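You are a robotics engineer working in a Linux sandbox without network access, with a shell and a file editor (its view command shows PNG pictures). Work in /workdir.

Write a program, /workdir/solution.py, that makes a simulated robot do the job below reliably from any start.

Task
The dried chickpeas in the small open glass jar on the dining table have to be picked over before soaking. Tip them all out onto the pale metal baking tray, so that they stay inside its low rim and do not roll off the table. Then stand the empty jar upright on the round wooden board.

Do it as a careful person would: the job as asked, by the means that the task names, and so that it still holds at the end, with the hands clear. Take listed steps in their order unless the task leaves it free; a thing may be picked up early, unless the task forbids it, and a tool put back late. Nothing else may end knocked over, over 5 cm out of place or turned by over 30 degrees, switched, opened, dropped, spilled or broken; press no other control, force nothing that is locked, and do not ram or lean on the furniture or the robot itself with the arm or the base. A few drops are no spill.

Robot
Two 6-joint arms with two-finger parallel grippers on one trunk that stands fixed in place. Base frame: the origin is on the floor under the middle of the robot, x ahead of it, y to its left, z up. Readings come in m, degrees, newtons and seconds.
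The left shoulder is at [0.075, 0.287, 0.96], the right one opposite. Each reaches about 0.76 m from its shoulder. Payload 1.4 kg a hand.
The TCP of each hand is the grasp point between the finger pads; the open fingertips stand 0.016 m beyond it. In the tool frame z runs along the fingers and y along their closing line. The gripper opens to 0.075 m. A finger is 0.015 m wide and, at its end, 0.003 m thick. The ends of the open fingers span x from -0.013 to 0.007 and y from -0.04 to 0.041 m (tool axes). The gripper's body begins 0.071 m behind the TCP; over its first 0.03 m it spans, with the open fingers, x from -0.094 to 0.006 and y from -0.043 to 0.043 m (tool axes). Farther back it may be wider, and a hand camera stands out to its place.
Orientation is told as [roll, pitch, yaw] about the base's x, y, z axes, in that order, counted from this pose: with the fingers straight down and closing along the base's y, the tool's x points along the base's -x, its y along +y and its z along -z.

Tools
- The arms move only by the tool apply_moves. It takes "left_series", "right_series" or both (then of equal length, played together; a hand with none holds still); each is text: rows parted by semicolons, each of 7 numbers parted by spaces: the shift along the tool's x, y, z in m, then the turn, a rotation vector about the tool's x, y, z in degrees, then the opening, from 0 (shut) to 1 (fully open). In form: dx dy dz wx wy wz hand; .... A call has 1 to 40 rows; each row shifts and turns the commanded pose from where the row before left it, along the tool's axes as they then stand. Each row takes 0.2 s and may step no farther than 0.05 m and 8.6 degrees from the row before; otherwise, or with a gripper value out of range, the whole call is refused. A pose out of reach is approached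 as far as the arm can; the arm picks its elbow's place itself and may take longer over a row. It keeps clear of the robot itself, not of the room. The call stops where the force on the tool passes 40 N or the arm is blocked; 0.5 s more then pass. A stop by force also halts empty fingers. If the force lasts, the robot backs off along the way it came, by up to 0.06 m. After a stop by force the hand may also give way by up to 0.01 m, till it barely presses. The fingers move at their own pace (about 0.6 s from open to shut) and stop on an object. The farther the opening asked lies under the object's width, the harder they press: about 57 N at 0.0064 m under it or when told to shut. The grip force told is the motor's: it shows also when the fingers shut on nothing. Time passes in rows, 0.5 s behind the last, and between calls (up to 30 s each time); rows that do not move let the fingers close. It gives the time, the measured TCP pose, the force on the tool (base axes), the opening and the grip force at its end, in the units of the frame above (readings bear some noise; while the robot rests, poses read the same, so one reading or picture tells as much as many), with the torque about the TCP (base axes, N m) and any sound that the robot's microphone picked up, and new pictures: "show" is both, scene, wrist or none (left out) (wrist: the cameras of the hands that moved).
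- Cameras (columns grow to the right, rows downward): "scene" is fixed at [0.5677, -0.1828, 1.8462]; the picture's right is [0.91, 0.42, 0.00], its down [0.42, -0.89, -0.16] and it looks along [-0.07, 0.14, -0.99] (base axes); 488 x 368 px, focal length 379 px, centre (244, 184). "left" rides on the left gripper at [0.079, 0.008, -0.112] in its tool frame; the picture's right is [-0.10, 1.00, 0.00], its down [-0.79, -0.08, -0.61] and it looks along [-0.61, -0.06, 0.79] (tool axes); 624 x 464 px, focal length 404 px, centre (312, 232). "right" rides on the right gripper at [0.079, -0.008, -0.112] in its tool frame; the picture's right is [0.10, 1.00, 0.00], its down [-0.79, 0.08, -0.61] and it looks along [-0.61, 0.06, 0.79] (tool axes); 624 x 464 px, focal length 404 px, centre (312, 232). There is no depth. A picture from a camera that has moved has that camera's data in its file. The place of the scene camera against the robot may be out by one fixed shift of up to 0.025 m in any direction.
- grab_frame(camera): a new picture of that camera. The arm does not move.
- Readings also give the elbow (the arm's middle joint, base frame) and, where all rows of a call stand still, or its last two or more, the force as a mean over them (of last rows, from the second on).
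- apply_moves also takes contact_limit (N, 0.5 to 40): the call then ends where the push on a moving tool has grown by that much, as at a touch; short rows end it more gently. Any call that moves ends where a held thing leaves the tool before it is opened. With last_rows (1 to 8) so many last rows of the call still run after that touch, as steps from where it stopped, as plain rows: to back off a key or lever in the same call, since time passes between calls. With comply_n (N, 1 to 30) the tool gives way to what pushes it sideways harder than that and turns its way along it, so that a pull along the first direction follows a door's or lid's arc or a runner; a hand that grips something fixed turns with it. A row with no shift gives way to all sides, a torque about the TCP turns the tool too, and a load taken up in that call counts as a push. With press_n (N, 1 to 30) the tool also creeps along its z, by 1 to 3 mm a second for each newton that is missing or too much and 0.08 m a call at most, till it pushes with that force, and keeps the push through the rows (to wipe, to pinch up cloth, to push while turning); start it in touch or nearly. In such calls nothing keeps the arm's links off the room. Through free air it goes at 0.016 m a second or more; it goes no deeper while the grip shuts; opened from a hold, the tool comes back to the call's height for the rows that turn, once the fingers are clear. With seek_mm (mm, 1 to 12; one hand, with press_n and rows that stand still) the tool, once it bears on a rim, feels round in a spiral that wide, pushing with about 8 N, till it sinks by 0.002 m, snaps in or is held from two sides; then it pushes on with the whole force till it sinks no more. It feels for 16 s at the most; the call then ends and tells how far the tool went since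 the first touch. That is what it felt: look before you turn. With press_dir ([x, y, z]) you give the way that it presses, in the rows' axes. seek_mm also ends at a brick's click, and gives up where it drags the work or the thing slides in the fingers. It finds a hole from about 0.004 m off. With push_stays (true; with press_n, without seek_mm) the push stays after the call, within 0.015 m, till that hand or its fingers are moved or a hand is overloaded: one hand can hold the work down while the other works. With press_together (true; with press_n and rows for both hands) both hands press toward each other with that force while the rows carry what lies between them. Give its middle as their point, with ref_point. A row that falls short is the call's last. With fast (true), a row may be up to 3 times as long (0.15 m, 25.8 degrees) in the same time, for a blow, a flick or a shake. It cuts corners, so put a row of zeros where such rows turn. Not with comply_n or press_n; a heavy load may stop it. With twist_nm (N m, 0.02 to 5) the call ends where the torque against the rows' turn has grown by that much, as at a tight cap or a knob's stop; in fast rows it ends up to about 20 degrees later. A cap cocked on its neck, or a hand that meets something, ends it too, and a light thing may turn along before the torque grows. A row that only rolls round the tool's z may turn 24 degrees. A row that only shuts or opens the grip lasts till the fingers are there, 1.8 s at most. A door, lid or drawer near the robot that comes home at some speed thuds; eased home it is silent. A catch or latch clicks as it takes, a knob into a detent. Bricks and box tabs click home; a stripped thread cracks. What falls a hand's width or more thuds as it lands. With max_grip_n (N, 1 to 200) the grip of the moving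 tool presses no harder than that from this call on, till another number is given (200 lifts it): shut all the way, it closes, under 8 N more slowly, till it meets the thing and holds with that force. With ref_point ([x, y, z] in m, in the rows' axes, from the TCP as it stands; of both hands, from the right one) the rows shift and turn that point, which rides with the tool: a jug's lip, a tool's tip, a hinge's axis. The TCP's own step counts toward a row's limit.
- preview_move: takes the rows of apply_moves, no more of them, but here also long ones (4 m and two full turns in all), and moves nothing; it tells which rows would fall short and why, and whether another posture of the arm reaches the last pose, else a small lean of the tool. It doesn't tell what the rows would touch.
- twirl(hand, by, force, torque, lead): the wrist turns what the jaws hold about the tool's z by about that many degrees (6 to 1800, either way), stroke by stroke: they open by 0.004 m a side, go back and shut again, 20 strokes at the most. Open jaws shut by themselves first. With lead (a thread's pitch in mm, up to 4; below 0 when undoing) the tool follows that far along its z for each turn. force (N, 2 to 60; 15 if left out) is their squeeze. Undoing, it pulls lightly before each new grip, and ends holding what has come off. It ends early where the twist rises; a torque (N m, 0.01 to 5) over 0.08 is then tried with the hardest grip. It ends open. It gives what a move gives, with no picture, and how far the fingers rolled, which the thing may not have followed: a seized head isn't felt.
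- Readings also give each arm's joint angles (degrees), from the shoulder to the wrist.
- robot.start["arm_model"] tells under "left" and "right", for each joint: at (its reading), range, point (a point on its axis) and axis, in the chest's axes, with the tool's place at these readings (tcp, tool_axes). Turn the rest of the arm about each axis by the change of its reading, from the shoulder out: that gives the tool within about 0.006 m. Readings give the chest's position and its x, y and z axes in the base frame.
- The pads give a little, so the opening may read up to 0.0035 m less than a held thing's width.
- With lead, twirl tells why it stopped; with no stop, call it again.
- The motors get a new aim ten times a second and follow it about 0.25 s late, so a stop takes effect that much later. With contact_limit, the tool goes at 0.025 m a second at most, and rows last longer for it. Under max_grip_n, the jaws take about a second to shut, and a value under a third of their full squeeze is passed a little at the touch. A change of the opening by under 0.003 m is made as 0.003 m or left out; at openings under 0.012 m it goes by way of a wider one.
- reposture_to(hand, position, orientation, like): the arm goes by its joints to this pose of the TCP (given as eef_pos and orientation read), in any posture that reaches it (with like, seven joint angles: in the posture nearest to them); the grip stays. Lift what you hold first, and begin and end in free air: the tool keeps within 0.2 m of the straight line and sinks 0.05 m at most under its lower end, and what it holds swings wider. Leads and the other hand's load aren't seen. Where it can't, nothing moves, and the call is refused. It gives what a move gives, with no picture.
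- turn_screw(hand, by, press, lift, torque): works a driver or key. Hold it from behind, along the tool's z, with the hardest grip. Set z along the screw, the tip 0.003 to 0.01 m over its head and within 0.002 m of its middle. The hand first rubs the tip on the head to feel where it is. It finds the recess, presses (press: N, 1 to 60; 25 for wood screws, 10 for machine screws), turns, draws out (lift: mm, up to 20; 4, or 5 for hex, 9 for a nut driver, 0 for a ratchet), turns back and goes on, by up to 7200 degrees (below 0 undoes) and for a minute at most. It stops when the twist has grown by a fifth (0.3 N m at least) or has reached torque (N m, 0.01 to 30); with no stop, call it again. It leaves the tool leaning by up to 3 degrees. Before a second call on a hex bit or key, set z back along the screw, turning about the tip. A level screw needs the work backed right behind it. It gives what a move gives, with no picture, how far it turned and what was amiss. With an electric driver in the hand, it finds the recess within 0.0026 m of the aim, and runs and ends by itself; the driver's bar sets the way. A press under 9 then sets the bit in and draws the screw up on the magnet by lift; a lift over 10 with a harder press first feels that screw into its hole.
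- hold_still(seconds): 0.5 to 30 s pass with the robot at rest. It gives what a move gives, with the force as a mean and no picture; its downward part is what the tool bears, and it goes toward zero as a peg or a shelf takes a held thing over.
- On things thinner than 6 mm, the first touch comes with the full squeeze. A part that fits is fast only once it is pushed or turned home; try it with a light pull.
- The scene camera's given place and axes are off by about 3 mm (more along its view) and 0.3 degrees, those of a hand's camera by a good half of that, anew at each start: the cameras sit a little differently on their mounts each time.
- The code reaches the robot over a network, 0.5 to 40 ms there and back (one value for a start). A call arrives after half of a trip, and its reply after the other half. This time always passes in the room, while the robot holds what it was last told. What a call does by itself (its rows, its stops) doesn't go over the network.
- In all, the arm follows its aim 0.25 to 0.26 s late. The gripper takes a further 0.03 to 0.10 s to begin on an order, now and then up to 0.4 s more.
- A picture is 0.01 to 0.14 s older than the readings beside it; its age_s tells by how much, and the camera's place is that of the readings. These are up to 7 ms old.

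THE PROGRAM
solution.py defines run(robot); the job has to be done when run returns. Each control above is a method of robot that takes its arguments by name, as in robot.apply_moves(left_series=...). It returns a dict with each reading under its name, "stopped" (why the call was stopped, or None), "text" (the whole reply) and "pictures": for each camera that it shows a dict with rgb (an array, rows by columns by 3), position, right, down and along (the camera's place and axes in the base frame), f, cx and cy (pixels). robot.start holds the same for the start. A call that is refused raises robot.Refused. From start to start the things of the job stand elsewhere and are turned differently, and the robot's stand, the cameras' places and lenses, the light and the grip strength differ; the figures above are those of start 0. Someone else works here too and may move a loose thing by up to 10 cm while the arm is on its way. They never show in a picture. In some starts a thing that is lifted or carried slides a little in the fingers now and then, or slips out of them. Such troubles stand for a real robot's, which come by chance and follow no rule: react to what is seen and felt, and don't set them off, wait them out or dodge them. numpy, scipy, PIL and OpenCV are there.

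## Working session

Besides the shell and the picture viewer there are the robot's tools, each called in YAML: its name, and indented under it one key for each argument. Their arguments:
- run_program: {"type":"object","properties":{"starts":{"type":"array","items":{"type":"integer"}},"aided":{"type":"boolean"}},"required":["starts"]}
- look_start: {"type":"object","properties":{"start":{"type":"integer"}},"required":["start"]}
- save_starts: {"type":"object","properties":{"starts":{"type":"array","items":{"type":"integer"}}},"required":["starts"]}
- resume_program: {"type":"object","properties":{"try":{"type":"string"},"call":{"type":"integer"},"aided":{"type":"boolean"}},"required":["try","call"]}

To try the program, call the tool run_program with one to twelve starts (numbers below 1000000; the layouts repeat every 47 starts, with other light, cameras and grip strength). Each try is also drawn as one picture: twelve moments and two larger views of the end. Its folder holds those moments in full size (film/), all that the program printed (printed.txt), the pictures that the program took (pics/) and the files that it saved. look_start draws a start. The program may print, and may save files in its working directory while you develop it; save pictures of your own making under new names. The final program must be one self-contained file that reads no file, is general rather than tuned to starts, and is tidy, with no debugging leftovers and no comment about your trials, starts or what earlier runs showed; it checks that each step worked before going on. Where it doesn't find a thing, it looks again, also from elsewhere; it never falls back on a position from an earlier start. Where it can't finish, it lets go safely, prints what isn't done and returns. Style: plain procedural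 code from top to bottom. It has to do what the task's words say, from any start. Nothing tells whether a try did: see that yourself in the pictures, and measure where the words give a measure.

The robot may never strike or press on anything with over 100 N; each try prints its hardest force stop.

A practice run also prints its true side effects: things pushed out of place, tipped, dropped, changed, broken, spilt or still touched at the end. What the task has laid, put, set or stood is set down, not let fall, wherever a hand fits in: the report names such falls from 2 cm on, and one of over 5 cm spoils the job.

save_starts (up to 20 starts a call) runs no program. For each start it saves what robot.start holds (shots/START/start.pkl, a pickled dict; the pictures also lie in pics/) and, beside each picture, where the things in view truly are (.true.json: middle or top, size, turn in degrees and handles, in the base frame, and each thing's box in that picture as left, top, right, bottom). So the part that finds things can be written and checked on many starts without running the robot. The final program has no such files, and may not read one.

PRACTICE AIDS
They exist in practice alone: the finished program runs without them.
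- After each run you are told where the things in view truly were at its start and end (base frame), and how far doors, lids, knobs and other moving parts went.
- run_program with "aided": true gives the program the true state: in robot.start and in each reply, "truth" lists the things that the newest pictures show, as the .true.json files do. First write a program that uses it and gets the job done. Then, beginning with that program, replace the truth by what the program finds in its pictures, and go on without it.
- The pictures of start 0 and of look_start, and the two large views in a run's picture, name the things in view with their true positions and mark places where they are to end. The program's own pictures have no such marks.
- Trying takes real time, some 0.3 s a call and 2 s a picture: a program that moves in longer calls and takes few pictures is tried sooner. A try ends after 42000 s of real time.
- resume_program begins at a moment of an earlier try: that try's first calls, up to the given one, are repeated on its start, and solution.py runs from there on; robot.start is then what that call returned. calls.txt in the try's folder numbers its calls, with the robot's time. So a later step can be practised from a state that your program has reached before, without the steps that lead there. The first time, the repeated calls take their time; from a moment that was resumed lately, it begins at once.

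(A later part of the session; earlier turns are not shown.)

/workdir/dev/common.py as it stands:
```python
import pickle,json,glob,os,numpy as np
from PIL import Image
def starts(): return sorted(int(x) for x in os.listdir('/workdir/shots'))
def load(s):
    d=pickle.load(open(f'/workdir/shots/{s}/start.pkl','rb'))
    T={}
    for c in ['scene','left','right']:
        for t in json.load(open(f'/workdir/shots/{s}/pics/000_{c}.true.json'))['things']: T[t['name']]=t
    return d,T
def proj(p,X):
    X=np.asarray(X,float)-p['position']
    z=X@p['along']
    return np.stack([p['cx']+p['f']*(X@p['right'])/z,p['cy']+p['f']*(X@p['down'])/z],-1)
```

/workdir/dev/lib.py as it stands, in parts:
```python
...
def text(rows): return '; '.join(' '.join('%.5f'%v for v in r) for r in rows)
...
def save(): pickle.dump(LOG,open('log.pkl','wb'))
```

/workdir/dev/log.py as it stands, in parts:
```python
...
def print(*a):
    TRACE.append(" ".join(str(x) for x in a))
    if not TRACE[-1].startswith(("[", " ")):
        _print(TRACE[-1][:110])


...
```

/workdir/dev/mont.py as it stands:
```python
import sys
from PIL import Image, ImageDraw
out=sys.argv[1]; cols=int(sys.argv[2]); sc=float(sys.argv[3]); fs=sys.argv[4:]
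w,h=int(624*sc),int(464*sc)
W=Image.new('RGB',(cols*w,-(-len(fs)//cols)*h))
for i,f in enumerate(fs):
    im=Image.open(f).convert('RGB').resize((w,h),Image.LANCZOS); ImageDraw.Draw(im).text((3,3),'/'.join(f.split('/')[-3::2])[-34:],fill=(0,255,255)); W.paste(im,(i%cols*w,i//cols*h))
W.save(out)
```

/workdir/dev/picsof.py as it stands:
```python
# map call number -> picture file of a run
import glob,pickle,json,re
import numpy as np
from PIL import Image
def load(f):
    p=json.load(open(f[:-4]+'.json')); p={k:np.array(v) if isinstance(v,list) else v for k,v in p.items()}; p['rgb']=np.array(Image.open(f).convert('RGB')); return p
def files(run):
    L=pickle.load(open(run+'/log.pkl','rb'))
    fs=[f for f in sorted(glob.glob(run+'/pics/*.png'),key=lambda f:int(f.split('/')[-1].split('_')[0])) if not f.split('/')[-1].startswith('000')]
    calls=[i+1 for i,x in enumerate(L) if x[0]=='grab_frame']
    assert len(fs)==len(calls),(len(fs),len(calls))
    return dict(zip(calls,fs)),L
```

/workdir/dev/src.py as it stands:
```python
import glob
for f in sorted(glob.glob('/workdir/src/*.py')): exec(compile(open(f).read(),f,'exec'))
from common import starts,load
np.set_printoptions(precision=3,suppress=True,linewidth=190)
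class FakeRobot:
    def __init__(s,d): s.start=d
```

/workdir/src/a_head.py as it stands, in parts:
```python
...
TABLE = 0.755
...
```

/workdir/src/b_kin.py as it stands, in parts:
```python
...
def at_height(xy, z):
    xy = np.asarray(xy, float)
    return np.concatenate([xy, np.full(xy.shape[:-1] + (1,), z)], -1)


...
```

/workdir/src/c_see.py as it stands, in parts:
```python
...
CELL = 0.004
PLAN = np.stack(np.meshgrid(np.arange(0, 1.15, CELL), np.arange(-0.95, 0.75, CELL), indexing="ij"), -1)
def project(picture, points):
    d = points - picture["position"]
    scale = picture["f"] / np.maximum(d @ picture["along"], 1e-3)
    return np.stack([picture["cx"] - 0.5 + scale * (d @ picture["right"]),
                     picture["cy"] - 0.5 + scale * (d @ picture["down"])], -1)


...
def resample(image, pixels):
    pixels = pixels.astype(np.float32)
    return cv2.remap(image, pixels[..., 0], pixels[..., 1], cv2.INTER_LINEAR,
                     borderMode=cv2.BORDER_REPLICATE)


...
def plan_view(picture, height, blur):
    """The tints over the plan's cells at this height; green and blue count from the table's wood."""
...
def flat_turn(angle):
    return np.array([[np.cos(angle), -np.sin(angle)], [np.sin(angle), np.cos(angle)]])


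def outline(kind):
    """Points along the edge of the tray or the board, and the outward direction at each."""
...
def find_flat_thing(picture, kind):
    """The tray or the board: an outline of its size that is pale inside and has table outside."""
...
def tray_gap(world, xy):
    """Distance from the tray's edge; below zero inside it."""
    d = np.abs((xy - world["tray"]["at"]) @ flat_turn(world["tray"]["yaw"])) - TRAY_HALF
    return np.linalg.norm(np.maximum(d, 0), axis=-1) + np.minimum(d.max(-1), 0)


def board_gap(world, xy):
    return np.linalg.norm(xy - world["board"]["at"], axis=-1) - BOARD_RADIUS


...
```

```bash
cd /workdir && ls shots | head -100 | tr '\n' ' '; ls shots/0 shots/0/pics; cat shots/0/pics/*scene.true.json; ls runs/024_start488 runs/024_start488/pics runs/024_start488/film; cat runs/024_start488/printed.txt
```

```text
0 1 10 107 11 114 12 13 14 15 154 16 161 17 18 19 2 20 201 208 21 22 23 24 25 26 27 28 29 3 30 31 32 33 34 35 36 37 38 39 4 40 41 42 43 44 45 46 47 48 49 5 50 57 6 60 67 7 8 9 shots/0:
pics
start.pkl

shots/0/pics:
000_left.json
000_left.png
000_left.true.json
000_right.json
000_right.png
000_right.true.json
000_scene.json
000_scene.png
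000_scene.true.json
{"time_s": 0.0, "things": [{"name": "jelly jar", "centre": [0.523, -0.089, 0.8], "size": [0.072, 0.072, 0.09], "yaw": -144.0, "tilt": 0, "foot_top_z": [0.755, 0.845], "box": [231, 187, 257, 215]}, {"name": "baking tray", "centre": [0.742, -0.149, 0.764], "size": [0.39, 0.27, 0.018], "yaw": 45.0, "tilt": 0, "foot_top_z": [0.755, 0.773], "box": [227, 188, 386, 324]}, {"name": "round serving board", "centre": [0.509, 0.198, 0.763], "size": [0.29, 0.29, 0.016], "yaw": 45.0, "tilt": 0, "foot_top_z": [0.755, 0.771], "box": [229, 66, 332, 164]}]}runs/024_start488:
calls.txt
film
film.png
log.pkl
pics
printed.txt
solution.py
trace.txt

runs/024_start488/film:
00_0s.png
01_19s.png
02_43s.png
03_65s.png
04_88s.png
05_118s.png
06_143s.png
07_166s.png
08_192s.png
09_232s.png
10_266s.png
11_290s.png

runs/024_start488/pics:
000_left.json
000_left.png
000_right.json
000_right.png
000_scene.json
000_scene.png
004_scene.json
004_scene.png
006_left.json
006_left.png
009_left.json
009_left.png
011_left.json
011_left.png
013_left.json
013_left.png
015_left.json
015_left.png
023_left.json
023_left.png
026_left.json
026_left.png
042_left.json
042_left.png
046_scene.json
046_scene.png
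049_right.json
049_right.png
051_right.json
051_right.png
053_right.json
053_right.png
055_right.json
055_right.png
058_right.json
058_right.png
066_right.json
066_right.png
068_scene.json
068_scene.png
069_right.json
069_right.png
088_right.json
088_right.png
091_right.json
091_right.png
093_right.json
093_right.png
106_right.json
106_right.png
111_scene.json
111_scene.png
113_left.json
113_left.png
116_left.json
116_left.png
118_left.json
118_left.png
120_left.json
120_left.png
128_left.json
128_left.png
135_scene.json
135_scene.png
137_left.json
137_left.png
139_left.json
139_left.png
142_left.json
142_left.png
144_left.json
144_left.png
156_scene.json
156_scene.png
158_left.json
158_left.png
161_scene.json
161_scene.png
163_left.json
163_left.png
165_scene.json
165_scene.png
167_left.json
167_left.png
169_scene.json
169_scene.png
171_left.json
171_left.png
173_scene.json
173_scene.png
175_left.json
175_left.png
177_scene.json
177_scene.png
179_left.json
179_left.png
181_scene.json
181_scene.png
183_left.json
183_left.png
185_scene.json
185_scene.png
187_left.json
187_left.png
189_scene.json
189_scene.png
191_left.json
191_left.png
193_scene.json
193_scene.png
195_left.json
195_left.png
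197_scene.json
197_scene.png
199_left.json
199_left.png
201_scene.json
201_scene.png
203_left.json
203_left.png
205_scene.json
205_scene.png
207_left.json
207_left.png
209_scene.json
209_scene.png
210_scene.json
210_scene.png
212_left.json
212_left.png
214_scene.json
214_scene.png
216_left.json
216_left.png
Taking the job up again: the left arm was stopped: stopped in row 6 (left hand): the held thing left the tool;
Taking the job up again: the left arm was stopped: stopped in row 1 (left hand): the held thing left the tool;
Taking the job up again: the jar is not where it was expected
Taking the job up again: the jar is not where it was expected
Taking the job up again: the jar is not where it was expected
Taking the job up again: the jar is not where it was expected
Taking the job up again: the jar is not where it was expected
Taking the job up again: the jar stands elsewhere
Taking the job up again: the jar is not where it was expected
Taking the job up again: the jar is not where it was expected
Taking the job up again: the jar is not where it was expected
Taking the job up again: the jar is not where it was expected
Taking the job up again: the jar is not where it was expected
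Taking the job up again: the jar is not where it was expected
Taking the job up again: the jar is not where it was expected
Taking the job up again: the jar is not to be seen
Taking the job up again: the jar is not where it was expected
Taking the job up again: the jar is not where it was expected
Not done: the jar is not known to stand on the board.
```

```bash
cd /workdir && python3 dev/stats.py runs/02[3-6]_*
```

```text
470 pour d6.0 p156->138 tilt 134
471 pour d-1.1 p156->156 tilt 153
472 pour d-4.4 p154->143 tilt 140
473 pour d2.6 p156->156 tilt 154
474 pour d-0.1 p155->154 tilt 153 | SLIP l60.0 +5.4s at 0.4886 0.0248 0.8825 | SLIP l70.0 +3.1s at  0.4753 -0.0255  0.8804
475 SLIP r152.0 +3.7s at 0.3587 0.0387 0.8941 | pour d2.5 p155->153 tilt 152
476 pour d1.0 p151->144 tilt 143 | SLIP l70.0 +4.6s at 0.5207 0.1276 0.8836
477 pour d0.7 p155->142 tilt 139
478 pour d2.8 p157->155 tilt 152
479 pour d2.4 p156->154 tilt 152
480 pour d2.1 p156->153 tilt 152
481 pour d2.0 p156->149 tilt 147
482 pour d4.6 p157->155 tilt 153
483 pour d-0.2 p154->154 tilt 154
484 pour d5.1 p157->155 tilt 150
485 pour d1.6 p156->141 tilt 137 | SLIP l60.0 +2.9s at  0.4826 -0.0455  0.8747
486 pour d1.4 p155->151 tilt 150
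487 pour d2.8 p156->153 tilt 150 | SLIP l70.0 +5.3s at 0.473  0.1276 0.9077
488 pour d5.4 p156->150 tilt 147 | SLIP l70.0 +4.4s at 0.5091 0.1796 0.8897 | SLIP l80.0 +3.8s at 0.5117 0.1175 0.889 
489 pour d3.1 p156->155 tilt 153
490 pour d-3.3 p159->158 tilt 149
491 pour d1.5 p156->155 tilt 153
492 pour d5.8 p156->154 tilt 151
493 pour d2.2 p156->153 tilt 149
494 pour d2.2 p156->156 tilt 154
495 pour d0.2 p156->155 tilt 152
496 pour d-0.6 p157->145 tilt 142
497 pour d-1.0 p157->154 tilt 149
498 pour d5.4 p157->156 tilt 153
499 SLIP r152.0 +2.7s at  0.3767 -0.0142  0.8825 | pour d0.1 p154->141 tilt 140
500 pour d2.8 p156->153 tilt 152
501 SLIP r152.0 +7.7s at  0.5188 -0.0968  0.9106 | pour d0.4 p157->154 tilt 152
502 pour d-2.3 p159->158 tilt 153
503 SLIP r152.0 +4.9s at 0.4038 0.019  0.8966 | SLIP r152.0 +2.7s at 0.3474 0.0398 0.8728 | pour d2.8 p154->153 tilt 150
504 pour d-0.4 p156->156 tilt 153
505 SLIP r152.0 +3.1s at 0.4593 0.033  0.8777 | pour d3.3 p155->136 tilt 133 | PEAS
506 pour d-0.4 p157->156 tilt 154
507 pour d2.4 p157->139 tilt 136
508 pour d3.4 p154->153 tilt 153
509 pour d-1.2 p157->157 tilt 153
510 SLIP r152.0 +3.2s at  0.339  -0.0058  0.8821 | pour d1.4 p156->153 tilt 150
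511 pour d3.9 p152->140 tilt 139
512 pour d2.1 p156->155 tilt 152
513 pour d-0.9 p151->148 tilt 147 | SLIP l80.0 +2.2s at 0.4623 0.0409 0.8859
514 SLIP r152.0 +7.1s at  0.4408 -0.4841  0.8982
515 SLIP r152.0 +5.7s at  0.4646 -0.0001  0.9037 | pour d4.5 p153->148 tilt 149
516 SLIP r152.0 +2.6s at  0.4989 -0.0662  0.8756 | pour d-1.3 p156->133 tilt 129 | PEAS | PEAS | PEAS | pour d3.8 p157->138 tilt 133 | PEAS | SLIP l50.0 +2.1s at  0.537  -0.0982  0.8819 | SLIP l60.0 +2.7s at  0.5189 -0.0794  0.8813
('left', '105.0') 1 {'the jar is not where it was expecte': 1}
('left', '40.0') 7 {'the jar is not where it was expecte': 4, 'the jar gives way to the fingers': 2, 'the jar stands elsewhere': 1}
('left', '50.0') 15 {'the jar gives way to the fingers': 3, 'the jar is not where it was expecte': 5, 'the jar stands elsewhere': 2}
('left', '60.0') 20 {'the jar is not where it was expecte': 3, 'the jar is not to be seen': 1, 'the jar stands elsewhere': 1}
('left', '70.0') 31 {'the jar stands elsewhere': 5, 'the jar is not where it was expecte': 5}
('left', '80.0') 19 {'the jar is not where it was expecte': 7, 'the jar stands elsewhere': 1}
('left', '90.0') 3 {'the jar is not where it was expecte': 2}
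('right', '105.0') 7 {'the fingers do not get down around ': 5, 'the jar is not where it was expecte': 2}
('right', '152.0') 62 {"a pose is out of the right arm's re": 1, 'the jar is not where it was expecte': 3, 'the jar has slid to the fingertips': 1}
('right', '40.0') 3 {'the jar is not where it was expecte': 3}
('right', '50.0') 2 {'the jar is not where it was expecte': 1}
('right', '60.0') 3 {'the jar is not where it was expecte': 2}
('right', '70.0') 4 {'the jar is not where it was expecte': 4, 'the jar is not to be seen': 2}
('right', '80.0') 10 {'the jar is not where it was expecte': 4, 'the hand does not come to rest over': 6}
('right', '90.0') 8 {'the fingers do not get down around ': 5, 'the jar is not where it was expecte': 2}
```

View /workdir/runs/024_start488/film.png

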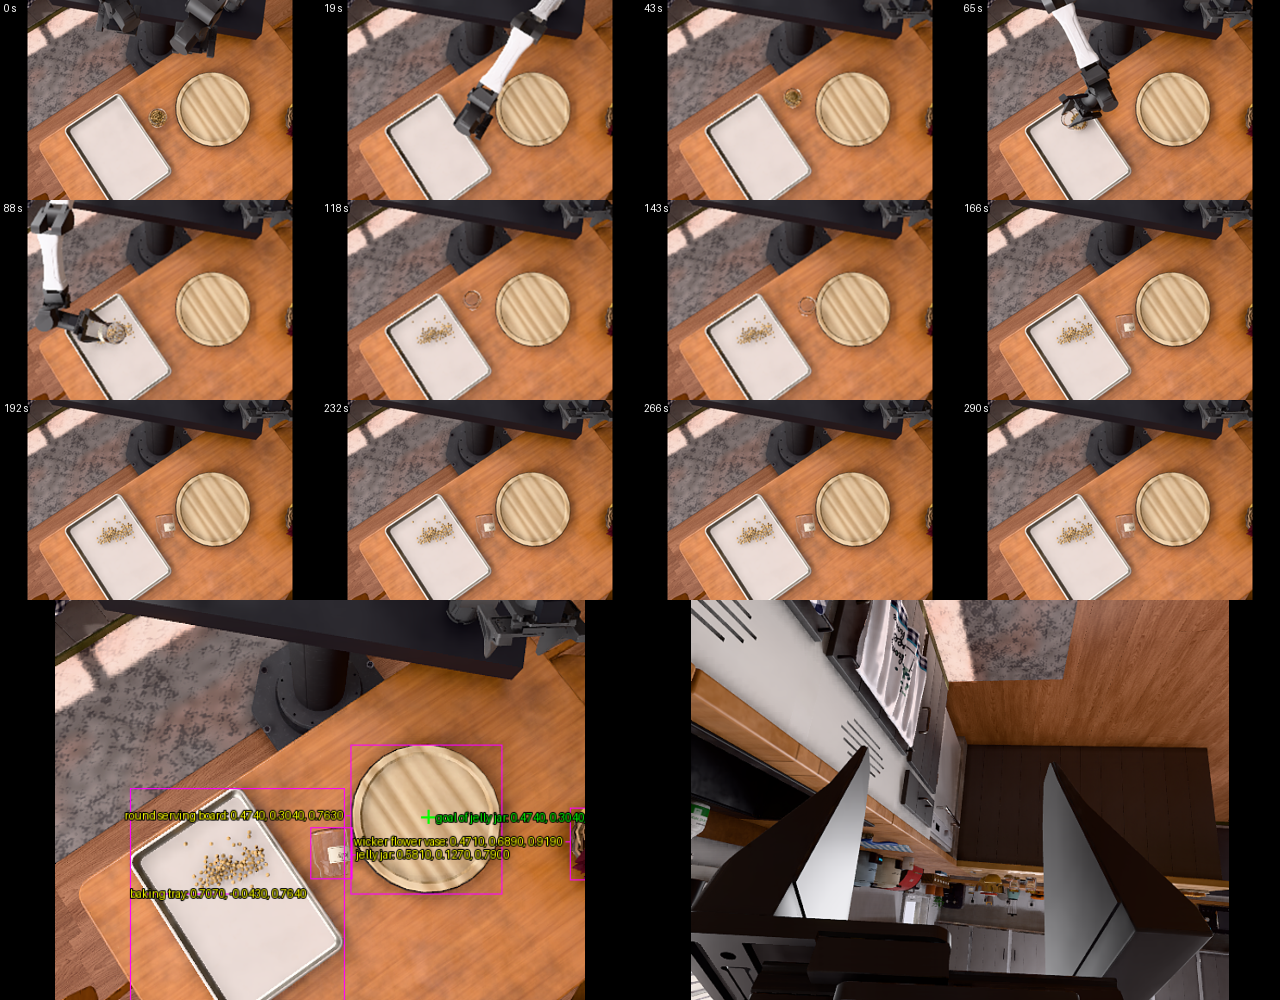

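```bash
cd /workdir && python3 - <<'E'
import pickle,glob,collections
keys=collections.Counter()
for r in sorted(glob.glob('runs/02[3-6]_*')):
    L=pickle.load(open(r+'/log.pkl','rb'))
    for i,(n,kw,x) in enumerate(L):
        for k in x:
            keys[k]+=1
            if 'reach' in k: print(r,i+1,k,x[k], x['stopped'])
print(keys)
E
python3 dev/mont.py pics/ly1.png 3 0.8 runs/024_start488/pics/158_left.png runs/024_start488/pics/163_left.png runs/024_start488/pics/175_left.png runs/024_start488/pics/179_left.png runs/024_start488/pics/183_left.png runs/024_start488/pics/156_scene.png; ls runs/026_start514/pics | grep png | head -30
```

```text
runs/024_start490 66 right hand out of reach, approached as far as the arm can row 5 (row 5: the arm would meet the robot's body; short by 0.01 m and 0.0 degrees) None
runs/024_start490 68 right hand out of reach, approached as far as the arm can row 1 (row 1: the arm would meet the robot's body; short by 0.012 m and 1.0 degrees) None
runs/024_start490 70 right hand out of reach, approached as far as the arm can row 1 (row 1: the arm would meet the robot's body; short by 0.006 m and 1.0 degrees) None
Counter({'stopped': 5215, 'text': 5215, 'pictures': 5215, 'clock': 3749, 'left_eef_pos': 3749, 'left_orientation': 3749, 'left_ft_force': 3749, 'left_torque': 3749, 'left_gripper_width': 3749, 'left_gripper_force': 3749, 'left_joint angles': 3749, 'left_elbow': 3749, 'right_eef_pos': 3749, 'right_orientation': 3749, 'right_ft_force': 3749, 'right_torque': 3749, 'right_gripper_width': 3749, 'right_gripper_force': 3749, 'right_joint angles': 3749, 'right_elbow': 3749, 'chest position': 3749, 'chest axes': 3749, "right joints allow a turn about the tool's z of": 2380, 'taken': 1466, "left joints allow a turn about the tool's z of":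 1369, 'left_mean force': 519, 'right_mean force': 519, 'stopped in row 1 (right hand)': 9, 'stopped in row 4 (left hand)': 6, 'stopped in row 4 (right hand)': 5, 'right hand out of reach, approached as far as the arm can': 3, 'stopped in row 7 (left hand)': 2, 'stopped in row 6 (left hand)': 2, 'stopped in row 1 (left hand)': 2, 'stopped in row 6 (right hand)': 2, 'stopped in row 5 (right hand)': 1, 'stopped in row 14 (right hand)': 1})
000_left.png
000_right.png
000_scene.png
004_scene.png
007_right.png
009_right.png
011_right.png
019_right.png
022_right.png
036_right.png
038_scene.png
041_right.png
043_right.png
045_right.png
047_right.png
055_right.png
063_scene.png
066_right.png
070_scene.png
073_right.png
077_scene.png
080_right.png
084_scene.png
086_right.png
089_scene.png
091_right.png
093_scene.png
095_right.png
097_scene.png
099_right.png
```

View /workdir/pics/ly1.png

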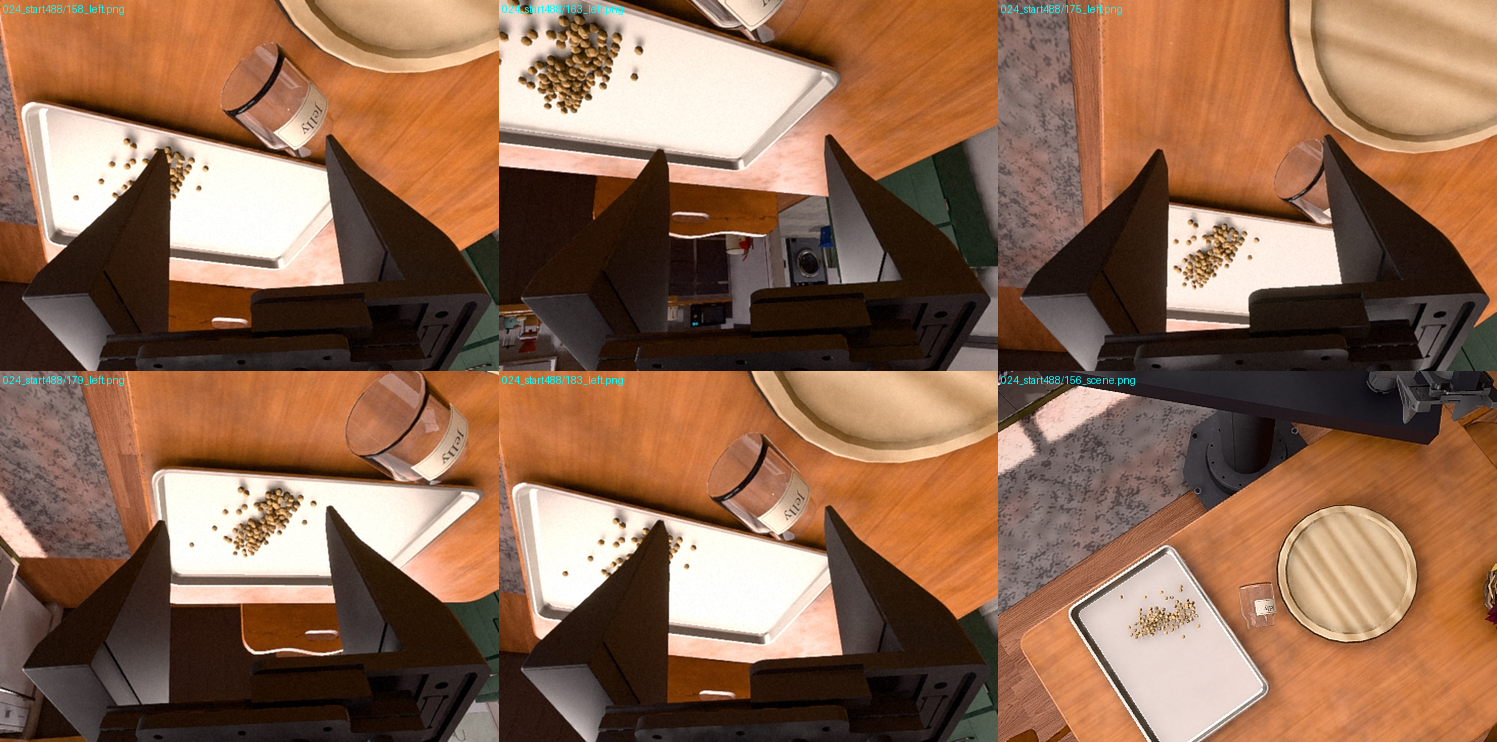

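```bash
cd /workdir && grep -n "" runs/024_start490/trace.txt | sed -n 1,150p | cut -c1-170
```

```text
1:[1]  t 3.1 right x12 at [ 0.1618 -0.4714  1.1106] w 0.0750 gf 0 F [2.8, 0.0, 4.3]
2:[2]  t 5.1 left x7 at [0.2555 0.3352 1.1103] w 0.0750 gf 0 F [0.6, -1.7, 0.9]
3:[3] grab_frame scene
4:    tray [ 0.3897 -0.5658] yaw -0 score 0.87
5:    board [ 0.4693 -0.1625] yaw 0 score 1.00
6:    pea guesses [array([ 0.252, -0.19 ])]
7:    mouth guesses [array([ 0.256, -0.18 ])]
8:    guess [ 0.252 -0.19 ]
9: == PICK right 152.0 [ 0.252 -0.19 ]
10:[4]  t 8.7 right x14 at [ 0.2515 -0.1885  0.931 ] w 0.0750 gf 0 F [-0.7, -0.8, 2.4]
11:[5] grab_frame right
12:   ring [ 0.2269 -0.1921  0.8357] axis [-0.05  0.02  1.  ] sup 0.78
13:    sight [ 0.2234 -0.1903  0.8366] off [-28.1  -1.8 -94.4]
14:[6]  t 11.2 right x8 at [ 0.223  -0.1855  0.8661] w 0.0750 gf 0 F [-0.3, 1.1, 3.7]
15:[7] grab_frame right
16:   ring [ 0.2226 -0.1938  0.8362] axis [-0.04 -0.04  1.  ] sup 0.82
17:    sight [ 0.2214 -0.194   0.8363] off [ -1.6  -8.5 -29.8]
18:[8]  t 12.1 right x1 at [ 0.2207 -0.1897  0.8627] w 0.0750 gf 0 F [-2.6, 2.4, 1.9]
19:[9] grab_frame right
20:   ring [ 0.222  -0.1938  0.8361] axis [-0.04 -0.05  1.  ] sup 0.86
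21:    sight [ 0.221  -0.1943  0.8361] off [  0.3  -4.6 -26.6]
22:[10]  t 13.9 right x5 at [ 0.2176 -0.1903  0.8322] w 0.0750 gf 0 F [-2.3, 0.3, 3.8]
23:[11] grab_frame right
24:   ring [ 0.2199 -0.1937  0.836 ] axis [-0.06 -0.01  1.  ] sup 0.76
25:[12]  t 16.1 right x4 at [ 0.2179 -0.1895  0.8353] w 0.0592 gf 7 F [-1.4, 0.6, 3.4]
26:[13]  t 16.8 right x1 at [ 0.2177 -0.1891  0.8351] w 0.0592 gf 7 F [-1.8, 0.1, 6.8]
27:[14]  t 17.9 right x2 at [ 0.2182 -0.1883  0.8411] w 0.0536 gf 57 F [1.8, -2.0, 4.3]
28:[15]  t 18.7 right x1 at [ 0.218  -0.1882  0.841 ] w 0.0536 gf 57 F [0.2, -2.1, 6.7]
29:[16]  t 20.2 right x5 at [ 0.2193 -0.1898  0.8715] w 0.0536 gf 57 F [2.5, -2.5, -6.3]
30:[17]  t 20.9 right x1 at [ 0.2174 -0.1884  0.879 ] w 0.0536 gf 57 F [0.8, -0.9, -2.7]
31:[18] grab_frame right
32:   ring [ 0.219  -0.1917  0.8811] axis [-0.06  0.15  0.99] sup 0.68
33:   HELD mouth [ 0.1  0.4 -4.2] depth 1.4 pitch 162 tilt 10 true-read None
34:   spot [ 0.464 -0.582] 25.0 152.5 True
35:   swings [-5.8137  5.8137] margin 0.119
36:[19]  t 24.9 right x15 at [ 0.4637 -0.5681  0.8884] w 0.0536 gf 57 F [-3.6, 7.7, -1.4]
37:[20] grab_frame scene
38:    tray [ 0.3887 -0.5657] yaw -0 score 0.59
39:[21] grab_frame right
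40:   ring [ 0.4616 -0.5704  0.8861] axis [0.25 0.3  0.92] sup 0.81
41:   HELD mouth [-3.8  0.4 -0.6] depth -3.3 pitch 159 tilt 23 true-read None
42:[22]  t 26.5 right x4 at [ 0.4673 -0.5731  0.87  ] w 0.0536 gf 57 F [3.9, -5.1, -3.5]
43:[23]  t 27.9 right x4 at [ 0.4727 -0.5689  0.8637] w 0.0536 gf 56 F [2.7, -4.0, -2.7]
44:[24]  t 29.2 right x4 at [ 0.4686 -0.5764  0.852 ] w 0.0536 gf 57 F [2.8, -3.1, -3.2]
45:[25]  t 30.5 right x4 at [ 0.4609 -0.5909  0.8418] w 0.0536 gf 57 F [-3.1, 1.2, -2.0]
46:[26]  t 32.4 right x7 at [ 0.4272 -0.6334  0.8285] w 0.0536 gf 57 F [2.4, 0.2, -0.5]
47:[27]  t 34.3 right x7 at [ 0.4788 -0.5644  0.8198] w 0.0536 gf 56 F [-6.9, 2.4, -0.3]
48:[28]  t 36.3 right x7 at [ 0.4173 -0.6488  0.8148] w 0.0536 gf 57 F [-1.5, 1.7, -0.3]
49:[29]  t 38.2 right x7 at [ 0.4808 -0.5753  0.8166] w 0.0536 gf 56 F [-5.8, 1.2, 0.1]
50:[30]  t 40.1 right x7 at [ 0.42   -0.649   0.8134] w 0.0536 gf 56 F [-8.9, 3.2, -0.8]
51:[31]  t 42.0 right x7 at [ 0.4837 -0.5713  0.8203] w 0.0536 gf 56 F [-5.3, 1.2, -1.5]
52:[32]  t 43.9 right x7 at [ 0.4253 -0.6465  0.8356] w 0.0536 gf 57 F [-8.0, 2.4, 0.2]
53:[33]  t 45.9 right x7 at [ 0.4861 -0.5664  0.8492] w 0.0536 gf 56 F [-3.0, -1.4, -2.0]
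54:[34]  t 47.8 right x7 at [ 0.4243 -0.6421  0.866 ] w 0.0536 gf 56 F [8.5, -0.9, -3.7]
55:[35]  t 49.1 right x4 at [ 0.4241 -0.6422  0.8658] w 0.0536 gf 56 F [4.0, -1.0, -2.9]
56:[36] grab_frame right
57:   ring [ 0.4254 -0.6405  0.8697] axis [ 0.18  0.48 -0.86] sup 0.82
58:   HELD mouth [-3.5  0.7 -2.6] depth -2.2 pitch 158 tilt 149 true-read None
59:    PEAS False
60:[37]  t 54.4 right x23 at [ 0.4669 -0.5791  0.8929] w 0.0536 gf 56 F [0.6, -2.0, -0.6]
61:[38] grab_frame right
62:   ring [ 0.4647 -0.5811  0.8908] axis [0.25 0.37 0.9 ] sup 0.78
63:   HELD mouth [-3.6 -0.  -0.5] depth -3.1 pitch 158 tilt 26 true-read None
64:    carry 10.0 ('right', 80.0, array([ 0.4693, -0.1625,  0.771 ]))
65:[39]  t 58.3 right x16 at [ 0.2818 -0.3272  0.8751] w 0.0533 gf 56 F [1.9, -3.7, -4.5]
66: == SET [ 0.288 -0.326  0.755]
67:[40] grab_frame right
68:   ring [ 0.2826 -0.329   0.8707] axis [-0.06  0.09  0.99] sup 0.68
69:   HELD mouth [-4.7  0.8  0.7] depth -4.6 pitch 156 tilt 6 true-read None
70:[41]  t 59.1 right x1 at [ 0.2832 -0.3268  0.8773] w 0.0533 gf 56 F [1.0, -4.4, -4.7]
71:[42]  t 60.2 right x3 at [ 0.2861 -0.3245  0.8699] w 0.0533 gf 56 F [0.5, -1.4, -0.9]
72:[43]  t 61.1 right x2 at [ 0.2858 -0.3244  0.8636] w 0.0533 gf 57 F [-0.6, 0.2, 0.1]
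73:[44]  t 62.1 right x2 at [ 0.2855 -0.3241  0.8577] w 0.0533 gf 56 F [-0.5, -0.2, 0.1]
74:[45]  t 63.0 right x2 at [ 0.2849 -0.3237  0.852 ] w 0.0533 gf 57 F [-1.5, 0.9, 0.0]
75:[46]  t 63.9 right x2 at [ 0.2847 -0.3235  0.847 ] w 0.0533 gf 56 F [-1.6, 0.9, 0.8]
76:[47]  t 64.8 right x2 at [ 0.285  -0.3239  0.8418] w 0.0533 gf 56 F [-1.1, 1.5, 1.1]
77:[48]  t 65.7 right x2 at [ 0.2862 -0.3231  0.8411] w 0.0533 gf 56 F [-1.3, 1.5, 3.1]
78:[49]  t 66.7 right x2 at [ 0.2876 -0.3227  0.841 ] w 0.0533 gf 56 F [-2.9, 0.8, 6.5]
79:[50]  t 67.4 right x1 at [ 0.2878 -0.3227  0.8415] w 0.0533 gf 56 F [-0.5, -1.7, 1.9]
80:[51]  t 68.9 right x5 at [ 0.2879 -0.3222  0.8398] w 0.0750 gf 0 F [-0.8, -0.2, 0.2]
81:[52]  t 70.6 right x6 at [ 0.2856 -0.32    0.9245] w 0.0750 gf 0 F [0.5, 1.0, -2.2]
82:[53] grab_frame right
83:   ring [ 0.2929 -0.3274  0.8367] axis [-0.08  0.01  1.  ] sup 0.89
84:[54]  t 71.8 right x2 at [ 0.2875 -0.3213  0.9565] w 0.0750 gf 0 F [2.1, -1.9, -3.5]
85:[55]  t 76.7 right x22 at [ 0.1611 -0.4713  1.1096] w 0.0750 gf 0 F [2.2, -1.0, 4.0]
86:[56] grab_frame scene
87:    tray [ 0.3897 -0.5659] yaw -0 score 0.88
88:    board [ 0.4692 -0.1625] yaw 0 score 1.00
89:    carry 8.9 ('right', 80.0, array([ 0.4692, -0.1625,  0.771 ]))
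90: == PICK right 80.0 [ 0.2861 -0.3265]
91:[57]  t 80.3 right x14 at [ 0.2704 -0.3262  0.9362] w 0.0750 gf 0 F [-2.8, -1.6, -1.1]
92:[58] grab_frame right
93:   ring [ 0.3055 -0.322   0.8457] axis [-0.04  0.02  1.  ] sup 0.96
94:    sight [ 0.3027 -0.321   0.8447] off [ 32.3   5.2 -91.5]
95:[59]  t 82.6 right x7 at [ 0.2996 -0.3183  0.8798] w 0.0750 gf 0 F [-0.3, -2.2, 3.8]
96:[60] grab_frame right
97:   ring None
98:Taking the job up again: the jar is not where it was expected
99:[61]  t 83.9 right x3 at [ 0.2954 -0.3184  0.9039] w 0.0750 gf 0 F [0.6, 0.2, -2.6]
100:[62]  t 86.9 right x12 at [ 0.1604 -0.4711  1.1065] w 0.0750 gf 0 F [-0.7, 0.4, -2.6]
101:[63] grab_frame scene
102:    tray [ 0.3898 -0.5659] yaw -0 score 0.87
103:    board [ 0.4691 -0.1626] yaw 0 score 1.00
104:    mouth guesses [array([ 0.2587, -0.283 ])]
105:    guess [ 0.2587 -0.283 ]
106:    carry 5.4 ('right', 80.0, array([ 0.4691, -0.1626,  0.771 ]))
107: == PICK right 80.0 [ 0.2587 -0.283 ]
108:[64]  t 91.0 right x17 at [ 0.2437 -0.2814  0.9379] w 0.0750 gf 0 F [0.4, -1.2, 2.2]
109:[65] grab_frame right
110:   ring [ 0.2447 -0.2857  0.8449] axis [-0.04  0.01  1.  ] sup 0.90
111:    sight [ 0.2419 -0.2851  0.8449] off [ -1.8  -3.7 -93. ]
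112:[66]  t 93.0 right x6 at [ 0.2395 -0.2828  0.8972] w 0.0750 gf 0 F [1.8, 0.5, 1.0]
113:[67] grab_frame right
114:   ring [ 0.2429 -0.2857  0.8448] axis [-0.04  0.02  1.  ] sup 0.89
115:    sight [ 0.241  -0.2851  0.8447] off [  1.5  -2.3 -52.5]
116:[68]  t 93.9 right x1 at [ 0.2395 -0.2828  0.8971] w 0.0750 gf 0 F [0.6, 0.3, 0.4]
117:[69] grab_frame right
118:   ring [ 0.2429 -0.2857  0.8449] axis [-0.05  0.02  1.  ] sup 0.90
119:    sight [ 0.2409 -0.2851  0.8448] off [  1.4  -2.3 -52.3]
120:[70]  t 94.8 right x1 at [ 0.2394 -0.2828  0.8971] w 0.0750 gf 0 F [1.5, -1.2, 0.6]
121:[71] grab_frame right
122:   ring [ 0.2428 -0.2857  0.8449] axis [-0.04  0.01  1.  ] sup 0.92
123:    sight [ 0.2407 -0.285   0.8448] off [  1.3  -2.2 -52.3]
124:[72]  t 95.7 right x1 at [ 0.2396 -0.2833  0.8971] w 0.0750 gf 0 F [0.7, -0.2, 1.6]
125:[73] grab_frame right
126:   ring [ 0.243  -0.2862  0.8446] axis [-0.05  0.02  1.  ] sup 0.88
127:    sight [ 0.2408 -0.2854  0.8445] off [  1.2  -2.1 -52.6]
128:Taking the job up again: the hand does not come to rest over the jar
129:[74]  t 96.7 right x1 at [ 0.2385 -0.2827  0.9071] w 0.0750 gf 0 F [-1.3, -0.8, -3.5]
130:[75]  t 100.0 right x14 at [ 0.1773 -0.4728  1.1388] w 0.0750 gf 0 F [1.6, 0.0, -2.6]
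131:[76] grab_frame scene
132:    tray [ 0.3899 -0.5663] yaw 0 score 0.91
133:    board [ 0.4691 -0.1625] yaw 0 score 1.00
134:    carry 4.4 ('right', 90.0, array([ 0.4291, -0.1625,  0.771 ]))
135: == PICK right 90.0 [ 0.2408 -0.2854]
136:[77]  t 104.2 right x17 at [ 0.2534 -0.28    0.9741] w 0.0750 gf 0 F [1.9, -1.4, 3.0]
137:[78] grab_frame right
138:   ring [ 0.2446 -0.2851  0.8418] axis [-0.02  0.03  1.  ] sup 0.88
139:    sight [ 0.2421 -0.282   0.8419] off [ -11.3   -2.  -132.2]
140:[79]  t 106.5 right x7 at [ 0.2478 -0.2768  0.9018] w 0.0750 gf 0 F [2.9, -1.2, 0.8]
141:[80] grab_frame right
142:   ring [ 0.2417 -0.2853  0.8423] axis [-0.04  0.01  1.  ] sup 0.88
143:    sight [ 0.2401 -0.2843  0.8423] off [ -7.7  -7.5 -59.5]
144:[81]  t 107.5 right x1 at [ 0.2438 -0.2806  0.8982] w 0.0750 gf 0 F [2.8, 2.1, 1.1]
145:[82] grab_frame right
146:   ring [ 0.2419 -0.2865  0.8424] axis [-0.05 -0.    1.  ] sup 0.96
147:    sight [ 0.24   -0.2859  0.8424] off [ -3.8  -5.3 -55.8]
148:[83]  t 108.4 right x1 at [ 0.2439 -0.2838  0.8982] w 0.0750 gf 0 F [4.4, 1.8, -0.5]
149:[84] grab_frame right
150:   ring [ 0.2412 -0.2867  0.8424] axis [-0.05  0.    1.  ] sup 0.93
```

```bash
cd /workdir/dev && timeout 560 python3 t_plan.py
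```

```text
 0 pour 134 m 15.0 | T 25-152 sw [-4.6  4.6] margin 0.127 fall [ 68.  63.  87. 117.] step 14 first 22 | st [ 0.528 -0.022] room 0.048 carry 5.5 left 60.0 off 0.00 0.5s
 1 pour -47 m 12.6 | T 25-152 sw [-4.6  4.6] margin 0.126 fall [ 68.  63.  87. 117.] step 14 first 34 | st [0.4  0.01] room 0.063 carry 10.0 left 80.0 off 0.00 0.5s
 2 pour -66 m 12.6 | T 25-152 sw [-4.8  4.8] margin 0.112 fall [ 68.  63.  87. 117.] step 13 first 32 | st [ 0.416 -0.022] room 0.054 carry 10.0 left 80.0 off 0.00 0.5s
 3 pour -58 m 12.6 | T 25-152 sw [-4.6  4.6] margin 0.125 fall [ 68.  63.  87. 117.] step 14 first 29 | st [ 0.464 -0.022] room 0.053 carry 8.5 left 70.0 off 0.00 0.5s
 4 pour -65 m 12.6 | T 25-152 sw [-4.7  4.7] margin 0.112 fall [ 68.  63.  87. 117.] step 14 first 33 | st [ 0.432 -0.054] room 0.060 carry 8.5 left 70.0 off 0.00 0.5s
 5 pour -57 m 12.6 | T 25-152 sw [-4.6  4.6] margin 0.125 fall [ 68.  63.  87. 117.] step 14 first 29 | st [0.448 0.01 ] room 0.051 carry 10.0 left 80.0 off 0.00 0.5s
 6 pour 147 m 15.0 | T 25-152 sw [-4.5  4.5] margin 0.113 fall [ 68.  63.  87. 117.] step 15 first 31 | st [0.448 0.042] room 0.058 carry 10.0 left 80.0 off 0.00 0.5s
 7 pour 137 m 15.0 | T 25-152 sw [-4.6  4.6] margin 0.123 fall [ 68.  63.  87. 117.] step 14 first 27 | st [ 0.48  -0.006] room 0.056 carry 8.5 left 70.0 off 0.00 0.5s
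 8 pour 136 m 15.0 | T 25-152 sw [-4.6  4.6] margin 0.130 fall [ 68.  63.  87. 117.] step 14 first 41 | st [ 0.432 -0.07 ] room 0.064 carry 8.5 left 70.0 off 0.00 0.5s
 9 pour -52 m 12.6 | T 25-152 sw [-4.6  4.6] margin 0.114 fall [ 68.  63.  87. 117.] step 14 first 31 | st [ 0.448 -0.006] room 0.063 carry 8.5 left 70.0 off 0.00 0.5s
10 pour 133 m 15.0 | T 25-152 sw [-4.3  4.3] margin 0.114 fall [ 73.  63.  87. 117.] step 14 first 22 | st [ 0.512 -0.038] room 0.053 carry 5.5 left 60.0 off 0.00 0.5s
11 pour -59 m 12.6 | T 25-152 sw [-4.6  4.6] margin 0.119 fall [ 68.  63.  87. 117.] step 14 first 24 | st [ 0.48  -0.022] room 0.064 carry 8.5 left 70.0 off 0.00 0.7s
12 pour 146 m 6.1 | T 25-152 sw [-4.6  4.6] margin 0.125 fall [ 68.  63.  87. 117.] step 14 first 21 | st [0.464 0.042] room 0.051 carry 10.0 left 80.0 off 0.00 0.5s
13 pour -57 m 12.6 | T 25-152 sw [-5.3  5.3] margin 0.124 fall [ 67.  63.  87. 117.] step 13 first 44 | st [ 0.432 -0.006] room 0.065 carry 4.2 left 60.0 off 0.04 0.5s
14 pour 142 m 4.1 | T 25-152 sw [-4.5  4.5] margin 0.117 fall [ 68.  63.  87. 117.] step 16 first 20 | st [ 0.528 -0.022] room 0.034 carry 5.5 left 60.0 off 0.00 0.5s
15 pour 138 m 15.0 | T 25-152 sw [-4.7  4.7] margin 0.118 fall [ 68.  63.  87. 117.] step 13 first 31 | st [ 0.464 -0.038] room 0.064 carry 8.5 left 70.0 off 0.00 0.5s
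16 pour -57 m 12.6 | T 25-152 sw [-4.5  4.1] margin 0.127 fall [ 68.  63.  87. 117.] step 15 first 24 | st [0.48  0.026] room 0.062 carry 8.5 left 70.0 off 0.00 0.5s
17 pour 143 m 15.0 | T 25-152 sw [-4.6  4.6] margin 0.118 fall [ 68.  63.  87. 117.] step 14 first 36 | st [ 0.419 -0.02 ] room 0.038 carry 10.0 left 80.0 off 0.00 0.5s
18 pour -82 m -15.8 MOVE 5.5 left 60.0 [0.48  0.058] m 13.8 | T 25-152 sw [-4.6  4.6] margin 0.124 fall [ 68.  63.  87. 117.] step 14 first 24 | st [0.48  0.058] room 0.052 carry 9.9 left 80.0 off 0.00 0.5s
19 pour -53 m 12.6 | T 25-152 sw [-4.7  4.7] margin 0.126 fall [ 68.  63.  87. 117.] step 14 first 26 | st [0.448 0.058] room 0.054 carry 10.0 left 80.0 off 0.00 0.5s
20 pour -48 m 1.3 MOVE 8.3 right 90.0 [ 0.304 -0.374] m 15.0 | T 25-152 sw [-5.8  5.8] margin 0.091 fall [ 67.  63.  87. 117.] step 13 first 44 | st [ 0.256 -0.358] room 0.065 carry 8.9 right 80.0 off 0.00 0.5s
21 pour -53 m 12.6 | T 25-152 sw [-4.6  4.6] margin 0.121 fall [ 68.  63.  87. 117.] step 14 first 25 | st [0.416 0.074] room 0.055 carry 10.0 left 80.0 off 0.00 0.5s
22 pour 133 m 15.0 | T 25-152 sw [-4.7  4.7] margin 0.120 fall [ 68.  63.  87. 117.] step 14 first 24 | st [ 0.496 -0.054] room 0.056 carry 5.5 left 60.0 off 0.00 0.5s
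23 pour 133 m 15.0 | T 25-152 sw [-4.6  4.6] margin 0.127 fall [ 68.  63.  87. 117.] step 14 first 30 | st [ 0.496 -0.07 ] room 0.055 carry 5.5 left 60.0 off 0.00 0.5s
24 pour -57 m 12.6 | T 25-152 sw [-4.4  4.4] margin 0.124 fall [ 71.  63.  87. 117.] step 13 first 26 | st [0.496 0.026] room 0.053 carry 8.5 left 70.0 off 0.00 0.5s
25 pour -63 m 12.6 | T 25-152 sw [-4.6  4.6] margin 0.117 fall [ 68.  63.  87. 117.] step 14 first 28 | st [ 0.464 -0.022] room 0.063 carry 8.5 left 70.0 off 0.00 0.4s
26 pour -63 m 12.6 | T 25-152 sw [-4.6  4.6] margin 0.112 fall [ 68.  63.  87. 117.] step 14 first 24 | st [ 0.48  -0.022] room 0.060 carry 8.5 left 70.0 off 0.00 0.4s
27 pour 134 m 15.0 | T 25-152 sw [-4.5  4.5] margin 0.114 fall [ 68.  63.  87. 117.] step 16 first 27 | st [ 0.512 -0.054] room 0.057 carry 5.5 left 60.0 off 0.00 0.4s
28 pour 143 m 3.8 MOVE 3.4 right 60.0 [ 0.544 -0.054] m 15.0 | T 25-152 sw [-4.6  4.6] margin 0.116 fall [ 68.  63.  87. 117.] step 14 first 22 | st [ 0.528 -0.038] room 0.042 carry 5.1 left 60.0 off 0.00 0.4s
29 pour -63 m 12.6 | T 25-152 sw [-4.5  4.5] margin 0.117 fall [ 68.  63.  87. 117.] step 14 first 38 | st [ 0.416 -0.006] room 0.053 carry 10.0 left 80.0 off 0.00 0.4s
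30 pour 140 m 15.0 | T 25-152 sw [-4.4  4.4] margin 0.114 fall [ 73.  63.  87. 117.] step 13 first 24 | st [0.512 0.026] room 0.057 carry 8.5 left 70.0 off 0.00 0.5s
31 pour -62 m 12.6 | T 25-152 sw [-4.7  4.7] margin 0.104 fall [ 68.  63.  87. 117.] step 14 first 41 | st [ 0.4   -0.038] room 0.052 carry 10.0 left 80.0 off 0.00 0.5s
32 pour -64 m 12.6 | T 25-152 sw [-4.6  4.6] margin 0.114 fall [ 68.  63.  87. 117.] step 14 first 42 | st [ 0.384 -0.022] room 0.060 carry 10.0 left 80.0 off 0.00 0.5s
33 pour -52 m 12.6 | T 25-152 sw [-4.6  4.6] margin 0.113 fall [ 68.  63.  87. 117.] step 14 first 32 | st [ 0.432 -0.006] room 0.050 carry 10.0 left 80.0 off 0.00 0.5s
34 pour -64 m 12.6 | T 25-152 sw [-4.6  4.6] margin 0.118 fall [ 68.  63.  87. 117.] step 14 first 31 | st [ 0.432 -0.006] room 0.056 carry 10.0 left 80.0 off 0.00 0.4s
35 pour 149 m 15.0 | T 25-152 sw [-4.6  4.6] margin 0.116 fall [ 68.  63.  87. 117.] step 14 first 25 | st [0.463 0.025] room 0.059 carry 8.7 left 80.0 off 0.00 0.5s
36 pour -56 m 12.6 | T 25-152 sw [-4.6  4.6] margin 0.115 fall [ 68.  63.  87. 117.] step 14 first 40 | st [ 0.4   -0.054] room 0.051 carry 8.5 left 70.0 off 0.00 0.5s
37 pour 142 m 15.0 | T 25-152 sw [-4.6  4.6] margin 0.123 fall [ 68.  63.  87. 117.] step 14 first 35 | st [ 0.42  -0.033] room 0.042 carry 8.5 left 70.0 off 0.00 0.5s
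38 pour 143 m 15.0 | T 25-152 sw [-4.6  4.6] margin 0.120 fall [ 68.  63.  87. 117.] step 14 first 28 | st [0.448 0.026] room 0.048 carry 10.0 left 80.0 off 0.00 0.5s
39 pour -58 m 12.6 | T 25-152 sw [-4.6  4.6] margin 0.121 fall [ 68.  63.  87. 117.] step 14 first 36 | st [0.4  0.01] room 0.069 carry 10.0 left 80.0 off 0.00 0.4s
40 pour -59 m 12.6 | T 25-152 sw [-4.7  4.7] margin 0.104 fall [ 68.  63.  87. 117.] step 14 first 35 | st [ 0.416 -0.054] room 0.061 carry 8.5 left 70.0 off 0.00 0.4s
41 pour 168 m 4.4 | T 25-152 sw [-5.3  5.3] margin 0.118 fall [ 67.  63.  87. 117.] step 13 first 48 | st [ 0.448 -0.006] room 0.065 carry 4.2 left 60.0 off 0.04 0.4s
42 pour 133 m 15.0 | T 25-152 sw [-4.6  4.6] margin 0.117 fall [ 68.  63.  87. 117.] step 14 first 27 | st [ 0.48  -0.022] room 0.051 carry 8.5 left 70.0 off 0.00 0.4s
43 pour -54 m 12.6 | T 25-152 sw [-4.5  4.1] margin 0.128 fall [ 68.  63.  87. 117.] step 15 first 26 | st [0.448 0.042] room 0.051 carry 10.0 left 80.0 off 0.00 0.5s
44 pour -45 m -6.1 MOVE 6.2 right 90.0 [ 0.288 -0.31 ] m 14.0 | T 25-152 sw [-6.4  6.4] margin 0.087 fall [ 67.  63.  87. 117.] step 15 first 52 | st [ 0.272 -0.31 ] room 0.054 carry 8.9 right 80.0 off 0.00 0.4s
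45 pour -60 m 12.6 | T 25-152 sw [-4.6  4.6] margin 0.122 fall [ 68.  63.  87. 117.] step 14 first 22 | st [0.464 0.026] room 0.055 carry 8.6 left 80.0 off 0.00 0.4s
46 pour 137 m 15.0 | T 25-152 sw [-4.6  4.1] margin 0.115 fall [ 68.  63.  87. 117.] step 14 first 22 | st [ 0.528 -0.022] room 0.048 carry 5.5 left 60.0 off 0.00 0.4s
```

```bash
cd /workdir/dev && cat > t_wood.py <<'E'
from src import *
from picsof import load as lp
import sys,glob
from PIL import Image,ImageDraw
runs=sorted(glob.glob('../runs/02[3-6]_*'))
def hull_gap(world,xy):
    hull = ConvexHull(np.vstack(world["table"])).equations
    return (xy @ hull[:, :2].T + hull[:, 2]).max(-1)
def wood(picture,world):
    green, blue, light, seen, _, _ = plan_view(picture, TABLE, 1.5)
    bare = (hull_gap(world, PLAN) < 0) & (np.minimum(tray_gap(world, PLAN), board_gap(world, PLAN)) > 0.02) & seen
    d=[x-np.median(x[bare]) for x in (green,blue,light)]
    return seen&(np.abs(d[0])<0.12)&(np.abs(d[1])<0.09)&(np.abs(d[2])<0.35),d
part=int(sys.argv[1]); runs=runs[part*24:part*24+24]
W=Image.new('RGB',(6*270,4*260))
for i,r in enumerate(runs):
    p=lp(sorted(glob.glob(r+'/pics/*_scene.png'))[1]); world={k:find_flat_thing(p,k) for k in('tray','board')}
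    world['table']=[outline(k)[0]@flat_turn(world[k]['yaw']).T+world[k]['at'] for k in('tray','board')]
    m,d=wood(p,world); hg=hull_gap(world,PLAN)
    ok=(m|(hg<0))
    room=cv2.distanceTransform(ok.astype(np.uint8),cv2.DIST_L2,5)*CELL
    rgb=resample(p['rgb'],project(p,at_height(PLAN,TABLE))).astype(float)
    rgb[~ok]=rgb[~ok]*.5+[0,0,100]
    st=(room>0.07)&(hg<0.06)&(np.minimum(tray_gap(world, PLAN), board_gap(world, PLAN)) > 0.06)
    rgb[st]=rgb[st]*.5+[0,128,0]
    im=Image.fromarray(rgb[:260,60:330].astype(np.uint8)); ImageDraw.Draw(im).text((2,2),r[-3:],fill=(255,255,0))
    W.paste(im,(i%6*270,i//6*260))
W.save('../pics/wood%d.png'%part)
E
python3 t_wood.py 0 & python3 t_wood.py 1; wait
```

```text
(no output)
```

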